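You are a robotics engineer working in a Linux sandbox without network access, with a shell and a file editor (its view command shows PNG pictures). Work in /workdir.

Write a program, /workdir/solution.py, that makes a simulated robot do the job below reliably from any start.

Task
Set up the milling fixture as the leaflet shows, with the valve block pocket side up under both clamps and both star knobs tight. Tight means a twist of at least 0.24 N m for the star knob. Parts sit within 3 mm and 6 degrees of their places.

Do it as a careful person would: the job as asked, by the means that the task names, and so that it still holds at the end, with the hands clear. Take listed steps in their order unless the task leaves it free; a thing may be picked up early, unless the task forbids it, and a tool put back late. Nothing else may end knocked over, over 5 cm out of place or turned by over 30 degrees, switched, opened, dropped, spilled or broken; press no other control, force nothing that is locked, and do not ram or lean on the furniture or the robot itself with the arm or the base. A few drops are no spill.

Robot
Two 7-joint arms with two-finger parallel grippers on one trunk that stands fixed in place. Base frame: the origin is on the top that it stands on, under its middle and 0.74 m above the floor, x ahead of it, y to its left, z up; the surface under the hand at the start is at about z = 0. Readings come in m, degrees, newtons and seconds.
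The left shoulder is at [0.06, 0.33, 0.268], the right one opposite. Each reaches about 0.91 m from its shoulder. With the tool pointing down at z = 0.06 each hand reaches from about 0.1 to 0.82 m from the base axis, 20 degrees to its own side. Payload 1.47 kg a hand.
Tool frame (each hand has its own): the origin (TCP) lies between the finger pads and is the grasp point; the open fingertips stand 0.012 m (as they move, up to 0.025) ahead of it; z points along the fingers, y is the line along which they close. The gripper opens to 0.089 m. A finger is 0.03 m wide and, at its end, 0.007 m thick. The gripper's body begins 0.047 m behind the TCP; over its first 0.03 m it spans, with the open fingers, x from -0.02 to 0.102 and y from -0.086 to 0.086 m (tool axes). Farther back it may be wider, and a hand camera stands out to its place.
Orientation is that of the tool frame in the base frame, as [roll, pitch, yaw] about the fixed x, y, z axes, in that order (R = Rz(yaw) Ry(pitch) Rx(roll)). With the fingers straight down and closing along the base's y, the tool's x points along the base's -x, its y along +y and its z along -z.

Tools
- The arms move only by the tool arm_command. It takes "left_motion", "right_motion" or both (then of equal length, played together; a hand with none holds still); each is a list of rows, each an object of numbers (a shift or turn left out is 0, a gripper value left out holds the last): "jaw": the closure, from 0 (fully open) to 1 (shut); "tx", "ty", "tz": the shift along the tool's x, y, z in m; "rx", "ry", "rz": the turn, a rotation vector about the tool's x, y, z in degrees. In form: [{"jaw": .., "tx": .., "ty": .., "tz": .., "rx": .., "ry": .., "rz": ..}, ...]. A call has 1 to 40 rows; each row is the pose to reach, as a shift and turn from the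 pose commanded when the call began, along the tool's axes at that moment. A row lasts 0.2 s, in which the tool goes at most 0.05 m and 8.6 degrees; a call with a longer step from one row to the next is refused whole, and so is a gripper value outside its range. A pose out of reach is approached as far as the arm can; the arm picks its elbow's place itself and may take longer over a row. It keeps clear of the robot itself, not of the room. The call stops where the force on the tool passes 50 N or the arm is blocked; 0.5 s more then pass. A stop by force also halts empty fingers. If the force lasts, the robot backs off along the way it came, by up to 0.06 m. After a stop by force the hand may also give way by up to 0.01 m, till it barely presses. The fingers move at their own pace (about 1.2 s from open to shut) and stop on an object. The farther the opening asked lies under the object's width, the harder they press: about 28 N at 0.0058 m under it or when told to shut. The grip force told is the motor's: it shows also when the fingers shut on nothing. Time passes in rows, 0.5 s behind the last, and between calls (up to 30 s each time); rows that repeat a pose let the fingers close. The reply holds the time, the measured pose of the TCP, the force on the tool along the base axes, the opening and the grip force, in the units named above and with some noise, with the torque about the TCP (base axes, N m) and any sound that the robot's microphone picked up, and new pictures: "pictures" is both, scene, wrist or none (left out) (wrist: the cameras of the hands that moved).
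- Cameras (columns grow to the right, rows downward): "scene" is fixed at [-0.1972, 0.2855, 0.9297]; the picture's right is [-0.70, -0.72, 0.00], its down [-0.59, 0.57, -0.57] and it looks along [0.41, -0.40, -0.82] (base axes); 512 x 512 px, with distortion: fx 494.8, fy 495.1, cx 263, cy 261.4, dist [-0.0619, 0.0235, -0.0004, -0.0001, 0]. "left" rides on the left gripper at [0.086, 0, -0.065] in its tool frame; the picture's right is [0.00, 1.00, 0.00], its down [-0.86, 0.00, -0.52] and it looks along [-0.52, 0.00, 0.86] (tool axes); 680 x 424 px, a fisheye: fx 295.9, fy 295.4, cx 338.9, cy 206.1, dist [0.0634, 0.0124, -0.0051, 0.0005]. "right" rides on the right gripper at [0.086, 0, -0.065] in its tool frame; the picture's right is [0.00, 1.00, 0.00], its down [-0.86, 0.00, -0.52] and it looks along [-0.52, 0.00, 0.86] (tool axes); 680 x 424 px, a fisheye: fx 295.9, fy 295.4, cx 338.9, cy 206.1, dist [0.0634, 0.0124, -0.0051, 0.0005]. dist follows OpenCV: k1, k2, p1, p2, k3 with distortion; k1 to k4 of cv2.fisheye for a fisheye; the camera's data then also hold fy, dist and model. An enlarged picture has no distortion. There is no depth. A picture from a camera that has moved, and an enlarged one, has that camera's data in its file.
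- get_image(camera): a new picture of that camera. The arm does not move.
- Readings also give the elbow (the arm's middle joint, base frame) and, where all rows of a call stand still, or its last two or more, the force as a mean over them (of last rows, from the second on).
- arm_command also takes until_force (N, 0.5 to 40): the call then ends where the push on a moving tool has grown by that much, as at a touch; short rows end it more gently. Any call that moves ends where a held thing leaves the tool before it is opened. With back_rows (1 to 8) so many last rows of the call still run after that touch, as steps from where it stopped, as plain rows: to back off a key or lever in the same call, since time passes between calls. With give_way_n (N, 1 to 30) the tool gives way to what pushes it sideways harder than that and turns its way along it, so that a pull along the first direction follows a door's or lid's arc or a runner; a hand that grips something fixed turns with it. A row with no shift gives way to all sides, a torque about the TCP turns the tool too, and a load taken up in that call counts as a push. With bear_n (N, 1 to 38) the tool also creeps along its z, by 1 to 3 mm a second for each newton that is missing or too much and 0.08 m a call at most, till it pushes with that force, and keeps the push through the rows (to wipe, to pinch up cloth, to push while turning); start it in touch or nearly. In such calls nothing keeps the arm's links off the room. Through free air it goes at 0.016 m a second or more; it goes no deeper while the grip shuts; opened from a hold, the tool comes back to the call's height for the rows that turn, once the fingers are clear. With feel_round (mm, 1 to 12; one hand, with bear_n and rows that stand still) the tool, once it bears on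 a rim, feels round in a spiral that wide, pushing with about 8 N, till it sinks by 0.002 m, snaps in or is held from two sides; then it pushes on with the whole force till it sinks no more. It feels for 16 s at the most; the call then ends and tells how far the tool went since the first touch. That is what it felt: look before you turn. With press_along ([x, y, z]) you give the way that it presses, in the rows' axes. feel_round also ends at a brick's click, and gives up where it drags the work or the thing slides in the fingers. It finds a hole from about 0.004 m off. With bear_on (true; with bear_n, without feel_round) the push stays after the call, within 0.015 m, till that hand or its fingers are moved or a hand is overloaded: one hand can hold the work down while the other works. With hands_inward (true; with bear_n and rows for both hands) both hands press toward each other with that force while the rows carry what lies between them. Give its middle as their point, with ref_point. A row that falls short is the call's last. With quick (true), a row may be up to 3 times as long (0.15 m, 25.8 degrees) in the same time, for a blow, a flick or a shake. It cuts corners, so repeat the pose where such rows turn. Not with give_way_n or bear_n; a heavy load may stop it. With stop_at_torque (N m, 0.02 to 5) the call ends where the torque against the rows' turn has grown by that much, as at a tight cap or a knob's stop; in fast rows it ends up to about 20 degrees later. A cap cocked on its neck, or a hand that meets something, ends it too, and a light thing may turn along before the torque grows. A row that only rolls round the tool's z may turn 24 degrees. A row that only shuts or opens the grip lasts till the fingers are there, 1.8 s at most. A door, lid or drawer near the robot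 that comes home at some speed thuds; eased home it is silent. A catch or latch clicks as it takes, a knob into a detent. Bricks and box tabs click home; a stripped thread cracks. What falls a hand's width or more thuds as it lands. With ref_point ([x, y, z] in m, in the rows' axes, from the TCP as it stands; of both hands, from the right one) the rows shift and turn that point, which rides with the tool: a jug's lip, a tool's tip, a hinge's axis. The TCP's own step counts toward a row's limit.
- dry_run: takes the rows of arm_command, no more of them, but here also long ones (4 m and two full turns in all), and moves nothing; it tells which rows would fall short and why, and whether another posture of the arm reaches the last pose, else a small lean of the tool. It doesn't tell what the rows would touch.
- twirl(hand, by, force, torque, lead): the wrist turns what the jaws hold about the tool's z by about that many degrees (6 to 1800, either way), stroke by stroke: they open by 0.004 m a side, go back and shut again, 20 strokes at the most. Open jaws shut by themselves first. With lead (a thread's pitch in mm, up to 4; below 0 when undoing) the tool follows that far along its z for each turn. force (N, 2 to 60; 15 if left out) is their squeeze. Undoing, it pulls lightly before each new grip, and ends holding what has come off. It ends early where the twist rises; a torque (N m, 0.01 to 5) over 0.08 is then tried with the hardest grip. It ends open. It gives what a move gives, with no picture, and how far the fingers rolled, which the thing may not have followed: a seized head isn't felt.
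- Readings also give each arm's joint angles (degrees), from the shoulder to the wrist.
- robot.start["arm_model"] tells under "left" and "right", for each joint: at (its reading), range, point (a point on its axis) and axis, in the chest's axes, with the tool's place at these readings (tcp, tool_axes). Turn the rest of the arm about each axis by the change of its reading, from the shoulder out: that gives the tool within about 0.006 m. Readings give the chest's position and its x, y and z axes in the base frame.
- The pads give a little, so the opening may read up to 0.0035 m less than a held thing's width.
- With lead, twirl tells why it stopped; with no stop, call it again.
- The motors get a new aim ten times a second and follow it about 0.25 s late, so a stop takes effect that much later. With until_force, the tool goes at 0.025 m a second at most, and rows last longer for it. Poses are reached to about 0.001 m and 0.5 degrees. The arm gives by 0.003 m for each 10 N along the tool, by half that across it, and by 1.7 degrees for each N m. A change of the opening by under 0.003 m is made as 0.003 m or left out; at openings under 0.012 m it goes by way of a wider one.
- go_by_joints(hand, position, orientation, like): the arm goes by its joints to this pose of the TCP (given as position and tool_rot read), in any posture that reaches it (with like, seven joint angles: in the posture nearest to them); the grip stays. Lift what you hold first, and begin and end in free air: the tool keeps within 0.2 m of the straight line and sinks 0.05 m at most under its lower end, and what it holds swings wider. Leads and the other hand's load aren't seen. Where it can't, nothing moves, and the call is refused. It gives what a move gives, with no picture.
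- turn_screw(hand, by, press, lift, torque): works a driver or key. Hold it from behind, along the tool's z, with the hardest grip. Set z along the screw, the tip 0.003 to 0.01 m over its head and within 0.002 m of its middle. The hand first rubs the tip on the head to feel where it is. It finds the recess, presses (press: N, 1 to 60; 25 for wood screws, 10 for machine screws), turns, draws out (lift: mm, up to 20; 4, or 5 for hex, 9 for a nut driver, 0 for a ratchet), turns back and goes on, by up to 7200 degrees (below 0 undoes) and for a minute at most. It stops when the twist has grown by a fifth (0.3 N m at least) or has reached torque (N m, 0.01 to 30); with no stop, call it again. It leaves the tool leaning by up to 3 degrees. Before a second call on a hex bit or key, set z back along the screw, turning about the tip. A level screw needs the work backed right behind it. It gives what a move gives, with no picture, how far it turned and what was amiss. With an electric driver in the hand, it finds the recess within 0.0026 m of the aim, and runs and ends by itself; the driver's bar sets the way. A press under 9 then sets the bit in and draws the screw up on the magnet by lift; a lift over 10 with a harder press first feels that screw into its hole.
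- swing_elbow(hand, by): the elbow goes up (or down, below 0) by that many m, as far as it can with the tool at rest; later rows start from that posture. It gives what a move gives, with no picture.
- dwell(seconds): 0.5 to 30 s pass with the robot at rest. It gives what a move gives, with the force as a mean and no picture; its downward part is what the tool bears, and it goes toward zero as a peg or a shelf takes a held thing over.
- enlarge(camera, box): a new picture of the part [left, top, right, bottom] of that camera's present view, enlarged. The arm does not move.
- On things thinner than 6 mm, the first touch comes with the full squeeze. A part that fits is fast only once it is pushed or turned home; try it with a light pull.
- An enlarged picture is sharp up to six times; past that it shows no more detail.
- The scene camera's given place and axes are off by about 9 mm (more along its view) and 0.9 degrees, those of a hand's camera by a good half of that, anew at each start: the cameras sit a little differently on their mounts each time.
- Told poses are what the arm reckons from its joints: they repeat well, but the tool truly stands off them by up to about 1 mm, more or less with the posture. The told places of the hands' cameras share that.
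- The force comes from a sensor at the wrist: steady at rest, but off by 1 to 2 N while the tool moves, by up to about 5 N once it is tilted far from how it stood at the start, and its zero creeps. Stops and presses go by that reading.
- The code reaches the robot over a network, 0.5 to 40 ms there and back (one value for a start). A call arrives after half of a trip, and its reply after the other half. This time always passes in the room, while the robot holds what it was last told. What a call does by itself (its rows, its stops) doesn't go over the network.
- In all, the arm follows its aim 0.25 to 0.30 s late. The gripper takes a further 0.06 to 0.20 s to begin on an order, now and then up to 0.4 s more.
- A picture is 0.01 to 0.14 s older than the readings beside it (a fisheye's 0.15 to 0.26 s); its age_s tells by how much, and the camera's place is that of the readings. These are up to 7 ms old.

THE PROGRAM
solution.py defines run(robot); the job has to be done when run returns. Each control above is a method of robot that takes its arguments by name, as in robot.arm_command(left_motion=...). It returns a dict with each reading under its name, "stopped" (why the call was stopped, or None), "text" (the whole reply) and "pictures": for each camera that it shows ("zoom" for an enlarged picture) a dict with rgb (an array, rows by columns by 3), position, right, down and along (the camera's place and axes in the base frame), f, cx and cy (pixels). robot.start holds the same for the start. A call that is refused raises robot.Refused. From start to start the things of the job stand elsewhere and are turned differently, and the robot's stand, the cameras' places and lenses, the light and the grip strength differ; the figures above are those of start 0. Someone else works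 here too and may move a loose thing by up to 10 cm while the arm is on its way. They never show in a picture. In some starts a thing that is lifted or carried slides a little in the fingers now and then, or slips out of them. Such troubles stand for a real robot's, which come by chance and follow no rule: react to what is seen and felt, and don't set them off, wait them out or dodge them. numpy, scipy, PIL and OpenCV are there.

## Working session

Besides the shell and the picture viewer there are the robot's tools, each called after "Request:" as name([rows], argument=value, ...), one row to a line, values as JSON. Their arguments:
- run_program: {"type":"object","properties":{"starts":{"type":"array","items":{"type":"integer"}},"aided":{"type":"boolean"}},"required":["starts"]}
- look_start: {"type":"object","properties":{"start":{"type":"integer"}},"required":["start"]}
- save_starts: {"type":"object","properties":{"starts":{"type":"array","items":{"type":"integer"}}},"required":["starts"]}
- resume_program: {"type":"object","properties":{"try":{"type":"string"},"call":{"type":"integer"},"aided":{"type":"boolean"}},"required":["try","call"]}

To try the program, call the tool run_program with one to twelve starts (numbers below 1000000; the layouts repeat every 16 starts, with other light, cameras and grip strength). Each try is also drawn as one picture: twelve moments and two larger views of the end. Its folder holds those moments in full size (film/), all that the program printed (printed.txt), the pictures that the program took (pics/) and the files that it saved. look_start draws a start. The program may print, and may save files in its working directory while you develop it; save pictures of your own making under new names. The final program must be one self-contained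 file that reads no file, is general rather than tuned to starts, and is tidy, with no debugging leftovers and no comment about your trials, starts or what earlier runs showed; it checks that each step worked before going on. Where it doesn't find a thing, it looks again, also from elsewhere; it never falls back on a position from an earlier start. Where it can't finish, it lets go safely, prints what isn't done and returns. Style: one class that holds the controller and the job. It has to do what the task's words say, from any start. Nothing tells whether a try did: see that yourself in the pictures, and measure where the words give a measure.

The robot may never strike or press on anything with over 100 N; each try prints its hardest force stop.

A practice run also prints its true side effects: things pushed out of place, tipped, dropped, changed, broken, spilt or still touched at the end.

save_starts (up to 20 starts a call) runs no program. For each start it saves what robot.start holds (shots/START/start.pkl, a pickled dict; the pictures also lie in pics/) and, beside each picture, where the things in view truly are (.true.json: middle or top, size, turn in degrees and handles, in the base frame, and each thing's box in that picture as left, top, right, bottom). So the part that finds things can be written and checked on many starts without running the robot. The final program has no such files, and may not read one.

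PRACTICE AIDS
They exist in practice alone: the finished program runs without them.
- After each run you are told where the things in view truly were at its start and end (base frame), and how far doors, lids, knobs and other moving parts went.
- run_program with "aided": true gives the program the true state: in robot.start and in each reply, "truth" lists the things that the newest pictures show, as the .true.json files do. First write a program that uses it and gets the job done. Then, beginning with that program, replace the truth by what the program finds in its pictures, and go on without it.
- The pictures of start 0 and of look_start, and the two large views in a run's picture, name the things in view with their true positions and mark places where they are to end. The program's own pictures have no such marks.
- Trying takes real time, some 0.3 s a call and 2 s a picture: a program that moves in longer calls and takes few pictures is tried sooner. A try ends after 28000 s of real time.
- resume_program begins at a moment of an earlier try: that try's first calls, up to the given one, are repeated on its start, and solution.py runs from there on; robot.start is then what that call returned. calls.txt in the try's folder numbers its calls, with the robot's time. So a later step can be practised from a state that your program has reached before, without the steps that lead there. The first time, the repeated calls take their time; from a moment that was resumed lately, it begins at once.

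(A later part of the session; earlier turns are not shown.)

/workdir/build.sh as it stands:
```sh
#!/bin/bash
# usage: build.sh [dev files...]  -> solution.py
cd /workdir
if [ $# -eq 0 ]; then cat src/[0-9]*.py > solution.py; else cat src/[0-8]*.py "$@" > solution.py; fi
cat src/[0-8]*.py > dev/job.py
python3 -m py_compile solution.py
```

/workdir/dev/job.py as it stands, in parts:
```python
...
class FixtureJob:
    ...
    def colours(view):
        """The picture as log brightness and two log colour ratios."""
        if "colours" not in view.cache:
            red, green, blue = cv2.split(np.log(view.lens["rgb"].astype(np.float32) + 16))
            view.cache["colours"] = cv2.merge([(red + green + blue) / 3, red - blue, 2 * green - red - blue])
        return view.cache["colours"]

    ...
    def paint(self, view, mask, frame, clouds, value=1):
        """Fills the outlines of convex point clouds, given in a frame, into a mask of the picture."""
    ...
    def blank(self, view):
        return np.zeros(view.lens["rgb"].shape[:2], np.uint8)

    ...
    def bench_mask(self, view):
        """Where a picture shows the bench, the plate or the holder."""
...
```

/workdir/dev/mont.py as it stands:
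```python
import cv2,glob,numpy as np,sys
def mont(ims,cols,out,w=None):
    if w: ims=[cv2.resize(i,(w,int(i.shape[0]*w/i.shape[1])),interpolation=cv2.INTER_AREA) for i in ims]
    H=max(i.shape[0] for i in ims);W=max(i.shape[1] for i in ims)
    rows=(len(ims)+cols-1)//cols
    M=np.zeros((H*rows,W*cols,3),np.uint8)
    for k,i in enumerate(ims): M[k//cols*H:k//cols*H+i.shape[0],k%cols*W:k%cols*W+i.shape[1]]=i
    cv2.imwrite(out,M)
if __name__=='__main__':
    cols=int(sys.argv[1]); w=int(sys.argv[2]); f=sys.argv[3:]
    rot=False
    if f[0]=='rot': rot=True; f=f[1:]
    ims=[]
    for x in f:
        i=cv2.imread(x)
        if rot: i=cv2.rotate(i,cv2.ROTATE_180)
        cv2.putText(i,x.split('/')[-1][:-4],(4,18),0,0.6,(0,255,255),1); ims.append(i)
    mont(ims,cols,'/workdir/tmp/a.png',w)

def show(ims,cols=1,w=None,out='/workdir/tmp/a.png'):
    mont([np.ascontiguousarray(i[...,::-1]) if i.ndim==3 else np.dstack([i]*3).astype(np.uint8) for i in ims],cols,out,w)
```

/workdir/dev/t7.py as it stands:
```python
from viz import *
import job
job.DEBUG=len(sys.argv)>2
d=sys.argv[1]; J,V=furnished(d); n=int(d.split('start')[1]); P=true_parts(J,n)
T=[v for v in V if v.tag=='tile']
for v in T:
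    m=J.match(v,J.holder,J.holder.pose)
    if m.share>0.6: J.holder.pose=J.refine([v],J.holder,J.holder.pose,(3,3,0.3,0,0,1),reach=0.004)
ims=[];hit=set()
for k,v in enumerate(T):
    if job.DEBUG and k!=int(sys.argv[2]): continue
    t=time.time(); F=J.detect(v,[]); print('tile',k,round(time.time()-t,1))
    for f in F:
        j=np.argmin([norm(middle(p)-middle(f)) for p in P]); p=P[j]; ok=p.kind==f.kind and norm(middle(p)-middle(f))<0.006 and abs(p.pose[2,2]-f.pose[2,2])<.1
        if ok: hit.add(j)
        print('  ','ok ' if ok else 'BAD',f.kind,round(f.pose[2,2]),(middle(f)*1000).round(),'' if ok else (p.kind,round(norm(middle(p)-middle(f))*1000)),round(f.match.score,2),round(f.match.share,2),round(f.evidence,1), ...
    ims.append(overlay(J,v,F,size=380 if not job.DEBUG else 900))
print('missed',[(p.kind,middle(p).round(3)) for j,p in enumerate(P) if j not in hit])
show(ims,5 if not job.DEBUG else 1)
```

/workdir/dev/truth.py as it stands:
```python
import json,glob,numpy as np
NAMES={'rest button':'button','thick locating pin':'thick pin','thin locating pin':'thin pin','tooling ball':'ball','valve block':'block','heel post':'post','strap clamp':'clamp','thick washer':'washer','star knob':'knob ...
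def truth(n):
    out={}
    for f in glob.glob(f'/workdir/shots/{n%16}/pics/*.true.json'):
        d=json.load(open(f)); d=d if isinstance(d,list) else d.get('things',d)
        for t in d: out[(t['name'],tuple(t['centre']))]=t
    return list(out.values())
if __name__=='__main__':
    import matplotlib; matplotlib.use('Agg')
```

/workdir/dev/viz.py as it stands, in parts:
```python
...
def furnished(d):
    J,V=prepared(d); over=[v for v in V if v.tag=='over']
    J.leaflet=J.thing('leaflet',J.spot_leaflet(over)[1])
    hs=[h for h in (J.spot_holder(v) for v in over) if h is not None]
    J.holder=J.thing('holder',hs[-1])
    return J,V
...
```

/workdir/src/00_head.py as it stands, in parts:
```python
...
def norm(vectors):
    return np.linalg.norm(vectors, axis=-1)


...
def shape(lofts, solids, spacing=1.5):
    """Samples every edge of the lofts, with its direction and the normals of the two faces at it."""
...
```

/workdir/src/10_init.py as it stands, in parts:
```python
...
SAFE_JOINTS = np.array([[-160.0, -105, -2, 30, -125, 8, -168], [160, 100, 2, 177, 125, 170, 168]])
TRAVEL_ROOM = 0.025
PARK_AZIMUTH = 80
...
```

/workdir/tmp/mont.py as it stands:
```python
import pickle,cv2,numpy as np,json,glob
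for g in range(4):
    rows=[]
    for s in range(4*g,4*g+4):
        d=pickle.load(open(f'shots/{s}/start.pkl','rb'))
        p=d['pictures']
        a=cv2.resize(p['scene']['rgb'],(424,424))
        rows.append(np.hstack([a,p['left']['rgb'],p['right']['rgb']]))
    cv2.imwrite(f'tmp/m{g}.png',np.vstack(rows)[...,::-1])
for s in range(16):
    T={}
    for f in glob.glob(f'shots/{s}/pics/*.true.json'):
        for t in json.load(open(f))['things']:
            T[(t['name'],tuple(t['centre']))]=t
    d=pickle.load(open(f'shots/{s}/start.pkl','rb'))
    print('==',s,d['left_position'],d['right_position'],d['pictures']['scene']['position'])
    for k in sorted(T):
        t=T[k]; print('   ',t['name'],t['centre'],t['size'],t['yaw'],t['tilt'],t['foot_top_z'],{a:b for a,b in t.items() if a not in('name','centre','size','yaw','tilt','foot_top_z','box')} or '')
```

```bash
cd /workdir; sed -i 's/^TRAVEL_ROOM = 0.025/BENCH_HALF_WIDTH = 0.82\nTRAVEL_ROOM = 0.025/' src/10_init.py; ./build.sh dev/e5.py; cd dev; python3 t7.py ../runs/011_start0 > ../tmp/o1 & python3 t7.py ../runs/011_start14 > ../tmp/o2; wait; cat ../tmp/o1 ../tmp/o2
```

```text
tile 0 5.6
   ok  clamp 1 [360. 167.   6.]  0.95 1.0 8.3 [-0.63 -0.25 -0.11]
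   BAD thin pin 0 [208. 227.   4.] ('block', 26) 0.75 0.86 2.5 [-0.37 -0.05 -0.02]
   BAD thin pin 0 [246. 194.   4.] ('block', 52) 0.67 1.0 1.8 [-0.37 -0.04 -0.02]
   BAD thin pin 0 [209. 226.   4.] ('block', 26) 0.74 0.88 2.4 [-0.37 -0.05 -0.02]
   BAD thin pin 0 [204. 230.   4.] ('block', 28) 0.81 0.75 2.8 [-0.37 -0.05 -0.02]
   BAD thin pin 0 [220. 216.   4.] ('block', 28) 0.71 1.0 2.2 [-0.36 -0.05 -0.02]
   BAD thin pin 0 [209. 226.   4.] ('block', 26) 0.82 0.85 3.1 [-0.37 -0.05 -0.02]
tile 1 1.8
   ok  block 1 [196. 204.  12.]  0.98 1.0 12.0 [ 0.32 -0.21 -0.08]
tile 2 16.3
   BAD thin pin 0 [ 47. -13.   4.] ('thick pin', 113) 0.62 1.0 1.3 [-0.87 -0.05 -0.03]
   ok  knob 1 [329. -56.  14.]  0.85 0.68 4.1 [-0.52  1.02 -0.84]
   ok  block 1 [197. 204.  12.]  0.86 0.84 8.8 [ 0.21 -0.2  -0.07]
   ok  knob 1 [161.  58.  14.]  0.94 1.0 5.8 [-0.23  0.63 -0.72]
   BAD block -1 [183. -80.  12.] ('thick pin', 62) 0.9 0.78 4.0 [ 0.04 -0.23 -0.09]
   ok  clamp 1 [345.  44.   6.]  0.9 0.7 6.5 [-1.1  -0.19 -0.06]
   BAD thin pin 0 [47. -0.  4.] ('thick pin', 122) 0.61 1.0 1.1 [-0.86 -0.04 -0.02]
   BAD block 1 [279. -79.  12.] ('knob', 54) 0.96 0.78 5.7 [-0.2  -0.21 -0.09]
   ok  knob 1 [329. -56.  14.]  0.84 0.67 4.0 [-0.52  1.02 -0.84]
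   BAD thin pin 0 [ 47. -19.   4.] ('thick pin', 109) 0.64 1.0 1.5 [-0.83 -0.04 -0.02]
   BAD thin pin 0 [ 0. 29.  4.] ('knob', 164) 0.74 0.74 2.2 [-0.31 -0.35 -0.14]
   BAD block 1 [279. -79.  12.] ('knob', 54) 0.96 0.78 5.7 [-0.2  -0.21 -0.09]
   BAD thin pin 1 [ 13. -46.  23.] ('thick pin', 121) 0.59 0.86 0.7 [-0.11 -0.16 -0.06]
   BAD block -1 [279. -77.  12.] ('knob', 53) 0.8 0.85 4.7 [-0.2  -0.2  -0.09]
tile 3 9.3
   ok  clamp 1 [344.  44.   6.]  0.91 1.0 7.9 [-0.36 -0.26 -0.1 ]
   ok  knob 1 [329. -56.  14.]  0.89 1.0 5.6 [-0.2   0.59 -0.7 ]
   ok  clamp 1 [360. 168.   6.]  0.96 1.0 8.8 [-0.57 -0.26 -0.1 ]
   ok  knob 1 [329. -56.  14.]  0.89 1.0 5.5 [-0.2   0.59 -0.7 ]
   ok  clamp 1 [344.  44.   6.]  0.91 1.0 7.9 [-0.36 -0.26 -0.1 ]
   ok  clamp 1 [344.  44.   6.]  0.91 1.0 7.9 [-0.36 -0.26 -0.1 ]
   ok  clamp 1 [344.  44.   6.]  0.91 1.0 7.9 [-0.36 -0.26 -0.1 ]
   ok  knob 1 [329. -56.  14.]  0.89 1.0 5.5 [-0.2   0.59 -0.7 ]
   ok  clamp 1 [344.  44.   6.]  0.91 1.0 7.9 [-0.36 -0.26 -0.1 ]
   ok  clamp 1 [360. 168.   6.]  0.96 1.0 8.8 [-0.57 -0.26 -0.1 ]
tile 4 17.4
   ok  knob 1 [328. -57.  14.]  0.91 1.0 5.8 [-0.2   0.56 -0.7 ]
   BAD thin pin 0 [344.  22.   4.] ('clamp', 23) 0.68 1.0 1.9 [-1.08  0.    0.  ]
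   ok  button 1 [ 333. -191.   13.]  0.92 1.0 4.0 [0.09 0.56 0.37]
   BAD thin pin 0 [361.  39.   4.] ('clamp', 18) 0.6 1.0 1.1 [-1.07  0.01  0.01]
   BAD block -1 [ 481. -258.   32.] ('washer', 118) 0.57 0.87 1.8 [-0.46 -0.16 -0.06]
   BAD thin pin 0 [ 422. -389.    4.] ('washer', 40) 0.73 0.86 2.2 [-1.24  0.08  0.04]
   BAD thick pin 0 [310. -96.   6.] ('knob', 45) 0.66 1.0 1.8 [-1.26  0.09  0.01]
   BAD thick pin 0 [ 309. -226.    6.] ('button', 45) 0.58 1.0 0.9 [-1.21  0.08  0.04]
   BAD thick pin 0 [ 310. -152.    6.] ('button', 45) 0.62 1.0 1.3 [-1.21  0.08  0.05]
   BAD clamp 1 [ 403. -394.    6.] ('washer', 28) 0.96 1.0 1.9 [-0.6  -0.76 -0.2 ]
   ok  knob 1 [329. -57.  14.]  0.9 1.0 5.6 [-0.2   0.57 -0.7 ]
   BAD thick pin 0 [ 309. -253.    6.] ('button', 69) 0.64 1.0 1.5 [-1.16  0.07  0.03]
   BAD clamp 1 [ 404. -353.    6.] ('washer', 32) 0.98 1.0 3.6 [-0.59 -0.79 -0.2 ]
   ok  washer 1 [ 392. -340.   32.]  0.95 1.0 5.7 [-0.14 -0.14 -0.09]
   BAD block -1 [ 281. -226.   12.] ('button', 65) 0.58 1.0 1.1 [ 0.07 -0.24 -0.1 ]
   BAD thick pin 0 [ 310. -109.    6.] ('knob', 57) 0.63 1.0 1.5 [-1.18  0.09  0.03]
   BAD block -1 [271. -77.  12.] ('knob', 61) 0.6 0.71 0.6 [ 0.35 -0.27 -0.1 ]
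   BAD thick pin 1 [ 335. -188.   23.] ('button', 11) 0.57 1.0 0.6 [0.08 0.56 0.37]
   BAD thin pin 0 [ 313. -146.    4.] ('button', 48) 0.72 1.0 1.6 [-1.12  0.08  0.05]
tile 5 9.1
   BAD block -1 [ 183. -224.   12.] ('ball', 56) 0.8 1.0 3.5 [-0.09 -0.22 -0.1 ]
   ok  knob 1 [161.  58.  14.]  0.85 1.0 5.1 [-0.33  0.77 -0.78]
   BAD block -1 [183. -79.  12.] ('thick pin', 62) 0.81 1.0 3.6 [ 0.07 -0.24 -0.1 ]
   ok  button 1 [ 333. -191.   12.]  0.78 1.0 2.9 [-0.36  0.65  0.36]
   BAD block -1 [ 183. -227.   12.] ('ball', 56) 0.81 1.0 3.6 [-0.1  -0.22 -0.1 ]
   ok  knob 1 [161.  58.  14.]  0.85 1.0 5.0 [-0.33  0.77 -0.78]
   BAD thick pin 1 [ 209. -127.   53.] ('thick pin', 97) 0.55 1.0 0.5 [-0.98 -0.25 -0.1 ]
   ok  knob 1 [161.  58.  14.]  0.85 1.0 5.0 [-0.33  0.77 -0.78]
   ok  knob 1 [161.  58.  14.]  0.85 1.0 5.0 [-0.33  0.77 -0.78]
   ok  knob 1 [161.  58.  14.]  0.85 1.0 5.0 [-0.33  0.77 -0.78]
tile 6 6.9
   ok  post 1 [ 142. -401.   28.]  0.8 1.0 3.9 [-0.25 -0.15 -0.06]
   ok  ball 1 [ 131. -210.   27.]  0.62 1.0 1.5 [-0.28 -0.15 -0.05]
   ok  button 1 [ 106. -552.   12.]  0.81 0.79 2.9 [-0.4   0.64  0.36]
   BAD thin pin 0 [ 312. -263.    4.] ('button', 78) 0.77 0.82 2.6 [-0.77  0.04  0.02]
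   ok  thin pin 1 [ 335. -392.   29.]  0.78 1.0 1.9 [-0.54 -0.64 -0.18]
   ok  washer 1 [ 393. -340.   32.]  0.9 0.64 4.0 [-0.15 -0.15 -0.05]
   BAD thin pin 1 [ 229. -231.   53.] ('ball', 103) 0.86 1.0 1.9 [-0.03 -0.18 -0.07]
   BAD thin pin 1 [ 231. -269.   53.] ('ball', 119) 0.73 1.0 1.5 [-1.43 -0.31 -0.1 ]
   BAD thick pin 1 [ 325. -334.   43.] ('thin pin', 59) 0.58 1.0 0.7 [-0.93 -0.83 -0.2 ]
tile 7 18.1
   ok  button 1 [ 333. -189.   12.]  0.79 0.7 2.5 [-0.09  0.49  0.31]
   ok  post 0 [ 462. -466.   10.]  0.66 1.0 2.3 [ 0.04 -0.15 -0.07]
   ok  button 1 [ 406. -530.   13.]  0.81 1.0 3.0 [-0.1   0.59  0.33]
   BAD thick pin 0 [ 310. -200.    6.] ('button', 28) 0.7 0.86 2.1 [-1.1   0.07  0.04]
   BAD thick pin 0 [ 309. -265.    6.] ('button', 80) 0.57 1.0 0.8 [-0.95  0.04  0.03]
   BAD thin pin 0 [ 424. -482.    4.] ('post', 44) 0.63 1.0 1.4 [-1.02  0.06  0.03]
   ok  washer 1 [ 393. -391.   32.]  0.98 1.0 6.0 [ 0.36 -0.26 -0.09]
   BAD thin pin 0 [ 423. -434.    4.] ('post', 52) 0.67 1.0 1.8 [-1.11  0.05  0.04]
   ok  washer 1 [ 393. -339.   32.]  0.98 1.0 6.0 [ 0.42 -0.26 -0.09]
   BAD clamp 1 [ 404. -351.    6.] ('washer', 30) 0.86 1.0 4.7 [-0.38 -0.72 -0.2 ]
   BAD clamp 1 [ 404. -369.    6.] ('washer', 35) 0.94 1.0 4.9 [-0.4  -0.72 -0.19]
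   ok  thin pin 1 [ 335. -392.   29.]  0.79 1.0 2.0 [-0.64 -0.76 -0.2 ]
   BAD clamp 1 [ 404. -370.    6.] ('washer', 34) 0.93 1.0 4.9 [-0.4  -0.72 -0.19]
   BAD clamp 1 [ 404. -372.    6.] ('washer', 33) 0.93 1.0 4.8 [-0.4  -0.72 -0.2 ]
   BAD thick pin 0 [ 588. -322.    6.] ('post', 189) 0.75 0.83 2.5 [ 0.32 -0.14 -0.05]
   BAD clamp 1 [ 404. -369.    6.] ('washer', 35) 0.94 1.0 4.9 [-0.4  -0.72 -0.19]
   BAD thick pin 0 [ 310. -226.    6.] ('button', 44) 0.65 1.0 1.6 [-1.04  0.05  0.04]
   BAD thick pin 0 [ 586. -323.    6.] ('post', 188) 0.73 0.84 2.2 [ 0.32 -0.14 -0.05]
   BAD thick pin 0 [ 309. -263.    6.] ('button', 78) 0.61 1.0 1.1 [-0.96  0.04  0.03]
tile 8 12.3
   BAD thin pin 0 [ 460. -469.    4.] ('post', 8) 0.81 1.0 3.3 [-0.15 -0.06 -0.06]
   BAD clamp 1 [ 405. -477.    6.] ('button', 52) 0.89 1.0 3.9 [-0.3  -0.74 -0.2 ]
   ok  button 1 [ 407. -530.   12.]  0.9 1.0 3.9 [0.12 0.52 0.37]
   BAD clamp 1 [ 405. -475.    6.] ('button', 55) 0.92 1.0 4.1 [-0.3  -0.74 -0.2 ]
   BAD thin pin 0 [ 423. -389.    4.] ('washer', 40) 0.72 0.87 2.2 [-1.06  0.03  0.04]
   BAD clamp 1 [ 405. -477.    6.] ('button', 52) 0.89 1.0 3.9 [-0.3  -0.74 -0.2 ]
   BAD clamp 1 [ 406. -422.    6.] ('washer', 43) 0.92 1.0 4.1 [-0.31 -0.74 -0.2 ]
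   ok  washer 1 [ 394. -391.   32.]  0.95 1.0 5.6 [ 0.44 -0.28 -0.09]
   BAD thin pin 0 [ 469. -471.    4.] ('post', 10) 0.78 1.0 2.9 [-0.16 -0.06 -0.05]
   BAD clamp 1 [ 405. -477.    6.] ('button', 53) 0.89 1.0 3.9 [-0.3  -0.74 -0.2 ]
   BAD clamp 1 [ 405. -476.    6.] ('button', 53) 0.9 1.0 4.0 [-0.3  -0.74 -0.2 ]
   BAD clamp 1 [ 406. -422.    6.] ('washer', 43) 0.92 1.0 4.2 [-0.31 -0.74 -0.2 ]
   BAD thin pin 0 [ 461. -469.    4.] ('post', 8) 0.79 1.0 3.0 [-0.14 -0.06 -0.06]
tile 9 2.1
   BAD post -1 [ 143. -397.   28.] ('post', 4) 0.67 0.78 2.1 [-0.3  -0.05 -0.03]
   ok  button 1 [ 107. -552.   12.]  0.9 1.0 4.0 [0.68 0.04 0.26]
missed [('thick pin', array([ 0.124, -0.093,  0.023]))]
tile 0 3.1
   ok  clamp 1 [553. 505.   6.]  0.93 1.0 7.9 [-1.1  -0.19 -0.09]
   BAD thin pin 0 [480. 415.   4.] ('clamp', 114) 0.59 0.62 0.7 [-0.03 -0.11 -0.05]
   ok  clamp 1 [553. 505.   6.]  0.93 1.0 7.9 [-1.1  -0.19 -0.09]
tile 1 0.7
   ok  block 1 [207. 403.  12.]  0.85 0.6 7.1 [-0.17 -0.15 -0.07]
tile 2 4.4
   ok  block 1 [208. 403.  12.]  0.91 1.0 10.9 [ 0.67 -0.3  -0.07]
   ok  knob 1 [361. 374.  14.]  0.88 1.0 5.4 [-0.51  0.91 -0.81]
   BAD block -1 [216. 401.  12.] ('block', 10) 0.67 1.0 4.2 [ 0.65 -0.28 -0.07]
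   BAD thick pin 1 [280. 273.  53.] ('clamp', 114) 0.6 1.0 0.8 [-0.93 -0.23 -0.1 ]
   BAD thin pin 1 [281. 231.  53.] ('clamp', 106) 0.71 1.0 1.0 [-0.22 -0.17 -0.07]
   ok  knob 1 [361. 373.  14.]  0.88 1.0 5.2 [-0.52  0.91 -0.81]
tile 3 10.4
   BAD thin pin 0 [276. 386.   4.] ('block', 72) 0.76 1.0 2.7 [-1.04  0.07  0.02]
   ok  clamp 1 [377. 234.   6.]  0.86 1.0 6.9 [-0.76 -0.23 -0.1 ]
   ok  clamp 1 [553. 505.   6.]  0.86 1.0 7.0 [-1.06 -0.2  -0.08]
   ok  knob 1 [361. 374.  14.]  0.9 1.0 5.6 [-0.23  0.53 -0.67]
   BAD thin pin 0 [269. 393.   4.] ('block', 64) 0.72 1.0 2.4 [-0.52  0.02 -0.01]
   BAD thin pin 0 [264. 386.   4.] ('block', 61) 0.65 1.0 1.2 [-0.48  0.03 -0.02]
   ok  clamp 1 [377. 234.   6.]  0.86 1.0 6.9 [-0.76 -0.23 -0.1 ]
   ok  clamp 1 [553. 505.   6.]  0.86 1.0 7.0 [-1.06 -0.2  -0.08]
   ok  clamp 1 [377. 234.   6.]  0.86 1.0 6.9 [-0.76 -0.23 -0.1 ]
   ok  clamp 1 [377. 234.   6.]  0.86 1.0 6.9 [-0.76 -0.23 -0.1 ]
   BAD thin pin 0 [354. 250.   4.] ('clamp', 28) 0.64 1.0 1.0 [-1.39 -0.11 -0.05]
   BAD clamp 1 [379. 214.   6.] ('clamp', 19) 0.68 0.83 3.0 [-0.76 -0.23 -0.1 ]
   ok  clamp 1 [553. 505.   6.]  0.86 1.0 7.0 [-1.06 -0.2  -0.08]
tile 4 10.5
   ok  button 0 [298.  -8.   8.]  0.63 0.64 1.2 [-0.48  0.65  0.37]
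   ok  clamp 1 [378. 234.   6.]  0.88 1.0 7.4 [-0.44 -0.25 -0.1 ]
   ok  ball 1 [401.  31.  28.]  0.8 1.0 3.4 [-0.2  -0.11 -0.05]
   BAD thick pin 0 [362.  88.   6.] ('ball', 73) 0.6 1.0 1.2 [-1.17  0.08  0.05]
   BAD thick pin 0 [362. 172.   6.] ('clamp', 63) 0.66 1.0 1.8 [-1.12  0.07  0.04]
   BAD thick pin 0 [361.  42.   6.] ('ball', 46) 0.76 1.0 2.8 [-1.18  0.07  0.05]
   BAD block -1 [334.  82.  12.] ('ball', 85) 0.59 1.0 1.3 [ 0.25 -0.24 -0.09]
   ok  clamp 1 [378. 234.   6.]  0.88 1.0 7.4 [-0.44 -0.25 -0.1 ]
   BAD block -1 [322. 228.  12.] ('clamp', 54) 0.98 1.0 4.2 [ 0.3  -0.25 -0.09]
   ok  thick pin 1 [393.  -9.  23.]  0.56 0.8 0.5 [-0.23 -0.04 -0.02]
   ok  clamp 1 [378. 234.   6.]  0.88 1.0 7.4 [-0.44 -0.25 -0.1 ]
   BAD thin pin 0 [364. 129.   4.] ('clamp', 105) 0.64 1.0 1.4 [-1.03  0.07  0.04]
   BAD button 0 [301.   4.   8.] ('button', 15) 0.63 1.0 1.0 [ 0.18 -0.22 -0.08]
tile 5 3.6
   ok  knob 1 [ 64. 162.  14.]  0.87 1.0 5.3 [-0.05  0.45 -0.61]
   ok  button 0 [298.  -9.   8.]  0.59 0.85 1.0 [-0.48  0.63  0.36]
   ok  knob 1 [ 64. 162.  14.]  0.87 1.0 5.2 [-0.05  0.45 -0.61]
   BAD thick pin 1 [261. 172.  53.] ('clamp', 138) 0.59 1.0 0.7 [-1.46 -0.24 -0.09]
   BAD thick pin 0 [ 34. -31.   6.] ('button', 165) 0.58 0.69 0.7 [-1.04 -0.11 -0.05]
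tile 6 12.4
   ok  button 0 [300.  -9.   8.]  0.59 1.0 1.0 [-0.35  0.63  0.36]
   BAD thin pin 0 [ 229. -270.    4.] ('post', 10) 0.62 0.69 0.9 [-0.36 -0.1  -0.05]
   BAD thin pin 0 [41. 17.  4.] ('knob', 146) 0.61 1.0 1.2 [-1.07 -0.1  -0.04]
   ok  button 1 [196. -68.  12.]  0.9 1.0 3.4 [0.11 0.55 0.39]
   ok  button 1 [ 159. -169.   12.]  0.85 1.0 3.5 [-0.08  0.6   0.37]
   ok  thin pin 1 [ 298. -114.   28.]  0.75 1.0 1.7 [-0.63 -0.61 -0.19]
   ok  washer 1 [357. -62.  31.]  0.88 1.0 4.9 [-0.21 -0.13 -0.06]
   BAD thin pin 0 [ 231. -270.    4.] ('post', 11) 0.6 0.65 0.7 [-0.44 -0.08 -0.04]
   BAD thin pin 0 [42.  5.  4.] ('knob', 158) 0.63 1.0 1.3 [-1.04 -0.08 -0.03]
   BAD clamp 1 [370. -75.   6.] ('washer', 33) 0.88 0.9 4.2 [-0.56 -0.83 -0.2 ]
   BAD block -1 [273.  36.  42.] ('button', 62) 0.58 0.73 1.7 [-0.08 -0.23 -0.1 ]
   BAD thin pin 0 [41. 25.  4.] ('knob', 138) 0.58 1.0 0.8 [-1.03 -0.09 -0.04]
   BAD thin pin 0 [41. 18.  4.] ('knob', 145) 0.73 1.0 2.0 [-1.05 -0.09 -0.04]
   BAD thick pin 0 [ 231. -268.    6.] ('post', 11) 0.61 0.62 0.9 [-0.49 -0.08 -0.05]
tile 7 18.3
   ok  button 0 [299.  -9.   8.]  0.61 1.0 1.2 [-0.32  0.61  0.36]
   BAD washer 1 [397. -91.   3.] ('post', 26) 0.91 1.0 5.0 [ 0.34 -0.25 -0.09]
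   ok  ball 1 [401.  31.  27.]  0.75 1.0 2.7 [-0.15 -0.14 -0.06]
   ok  button 1 [195. -67.  12.]  0.77 1.0 2.8 [0.31 0.15 0.39]
   BAD clamp 1 [ 365. -208.    6.] ('washer', 98) 0.87 1.0 4.6 [-0.3  -0.77 -0.22]
   BAD clamp 1 [365. -74.   6.] ('washer', 31) 0.84 1.0 4.3 [-0.32 -0.67 -0.22]
   BAD clamp 1 [ 365. -116.    6.] ('washer', 29) 0.94 1.0 4.9 [-0.32 -0.69 -0.22]
   BAD thick pin 0 [362. 110.   6.] ('ball', 91) 0.66 0.78 1.6 [-1.04  0.04  0.04]
   ok  thin pin 1 [ 296. -113.   28.]  0.8 1.0 2.1 [-0.63 -0.79 -0.21]
   BAD clamp 1 [ 365. -208.    6.] ('washer', 98) 0.87 1.0 4.6 [-0.3  -0.77 -0.22]
   BAD block -1 [333.  77.  12.] ('ball', 84) 0.69 0.8 2.6 [ 0.34 -0.29 -0.11]
   BAD clamp 1 [365. -74.   6.] ('washer', 31) 0.84 1.0 4.4 [-0.32 -0.67 -0.22]
   BAD clamp 1 [ 365. -116.    6.] ('washer', 29) 0.94 1.0 4.9 [-0.32 -0.69 -0.22]
   BAD thin pin 0 [365.  84.   4.] ('ball', 69) 0.57 1.0 0.7 [-1.02  0.04  0.04]
   ok  washer 1 [ 354. -114.   31.]  0.98 1.0 6.1 [ 0.47 -0.35 -0.08]
   BAD clamp 1 [ 365. -148.    6.] ('washer', 44) 0.92 1.0 4.7 [-0.29 -0.75 -0.22]
   BAD clamp 1 [365. -92.   6.] ('washer', 36) 0.91 1.0 4.7 [-0.34 -0.68 -0.22]
   ok  washer 1 [354. -61.  31.]  0.98 1.0 6.1 [ 0.49 -0.4  -0.09]
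   BAD block 1 [342.  80.  12.] ('ball', 78) 0.58 0.83 1.3 [ 0.3  -0.29 -0.1 ]
tile 8 12.7
   BAD thin pin 0 [ 230. -265.    4.] ('post', 12) 0.79 0.63 2.4 [-1.29 -0.03  0.  ]
   BAD clamp 1 [ 365. -203.    6.] ('washer', 94) 0.88 1.0 4.4 [-0.23 -0.71 -0.22]
   BAD clamp 1 [ 365. -130.    6.] ('washer', 33) 0.92 0.96 4.6 [-0.24 -0.71 -0.21]
   BAD clamp 1 [ 365. -145.    6.] ('washer', 42) 0.92 1.0 4.7 [-0.23 -0.71 -0.21]
   BAD clamp 1 [ 365. -141.    6.] ('washer', 39) 0.93 0.93 4.6 [-0.24 -0.71 -0.21]
   BAD clamp 1 [ 373. -204.    6.] ('washer', 95) 0.74 1.0 3.1 [-0.25 -0.7  -0.21]
   BAD clamp 1 [ 365. -147.    6.] ('washer', 44) 0.92 1.0 4.3 [-0.23 -0.71 -0.21]
   BAD clamp 1 [ 365. -146.    6.] ('washer', 43) 0.93 1.0 4.3 [-0.23 -0.71 -0.21]
   BAD clamp 1 [ 375. -134.    6.] ('washer', 39) 0.76 0.81 3.2 [-0.52 -0.7  -0.2 ]
   BAD thin pin 0 [ 230. -265.    4.] ('post', 12) 0.78 0.62 2.3 [-1.3  -0.04  0.  ]
   BAD washer 1 [ 359. -117.   23.] ('washer', 11) 0.63 0.68 1.3 [-0.9  -0.71 -0.18]
   BAD block -1 [ 355. -178.   32.] ('washer', 64) 0.56 0.83 1.3 [-0.22 -0.7  -0.22]
   BAD block -1 [ 355. -178.   32.] ('washer', 64) 0.56 0.83 1.3 [-0.22 -0.7  -0.22]
   BAD thin pin 0 [ 235. -270.    4.] ('post', 15) 0.67 0.74 1.5 [-0.8  -0.03 -0.01]
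tile 9 6.4
   BAD post 0 [ 227. -271.   10.] ('post', 6) 0.67 1.0 2.4 [-0.21 -0.09 -0.04]
   ok  button 1 [ 158. -170.   12.]  0.81 1.0 3.2 [ 0.6  -0.33 -0.02]
   ok  thin pin 1 [ 297. -114.   28.]  0.71 1.0 1.5 [-0.49 -0.7  -0.22]
   BAD thin pin 1 [ 297. -221.   28.] ('post', 93) 0.73 1.0 1.2 [-0.65 -0.58 -0.22]
   BAD thick pin 1 [ 244. -222.   43.] ('post', 63) 0.58 1.0 0.6 [-0.48 -0.72 -0.22]
missed [('post', array([ 0.221, -0.271,  0.01 ])), ('post', array([ 0.401, -0.086,  0.028]))]
```

```bash
cd /workdir/dev; cat > t8.py <<'EOF'
from viz import *
ims=[]
for d,ks in (('../runs/011_start14',(6,7,8)),('../runs/011_start4',(5,6,7)),('../runs/011_start12',(6,7,8))):
    J,V=furnished(d); T=[v for v in V if v.tag=='tile']
    row=[]
    for k in ks:
        v=T[k]; c=cv2.GaussianBlur(J.colours(v),(0,0),2)
        m=J.blank(v)
        for o in (J.plate,J.holder): J.paint(v,m,o.pose,o.shape.corners)
        ok=J.bench_mask(v)&(m==0)
        bg=np.median(c[ok],0); w=(ok&(norm((c-bg)[...,1:])<0.15)).astype(np.float32)
        bl=lambda a: cv2.resize(cv2.GaussianBlur(cv2.resize(a,(85,85),interpolation=cv2.INTER_AREA),(0,0),7),(680,680))
        loc=(bl(c*w[...,None])+1e-3*bg)/(bl(w)+1e-3)[...,None]
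        dd=c-loc
        ims.append(v.lens['rgb']); ims.append((128+dd[...,1]*600).clip(0,255))
show(ims,6,320)
EOF
python3 t8.py
```

```text
(no output)
```

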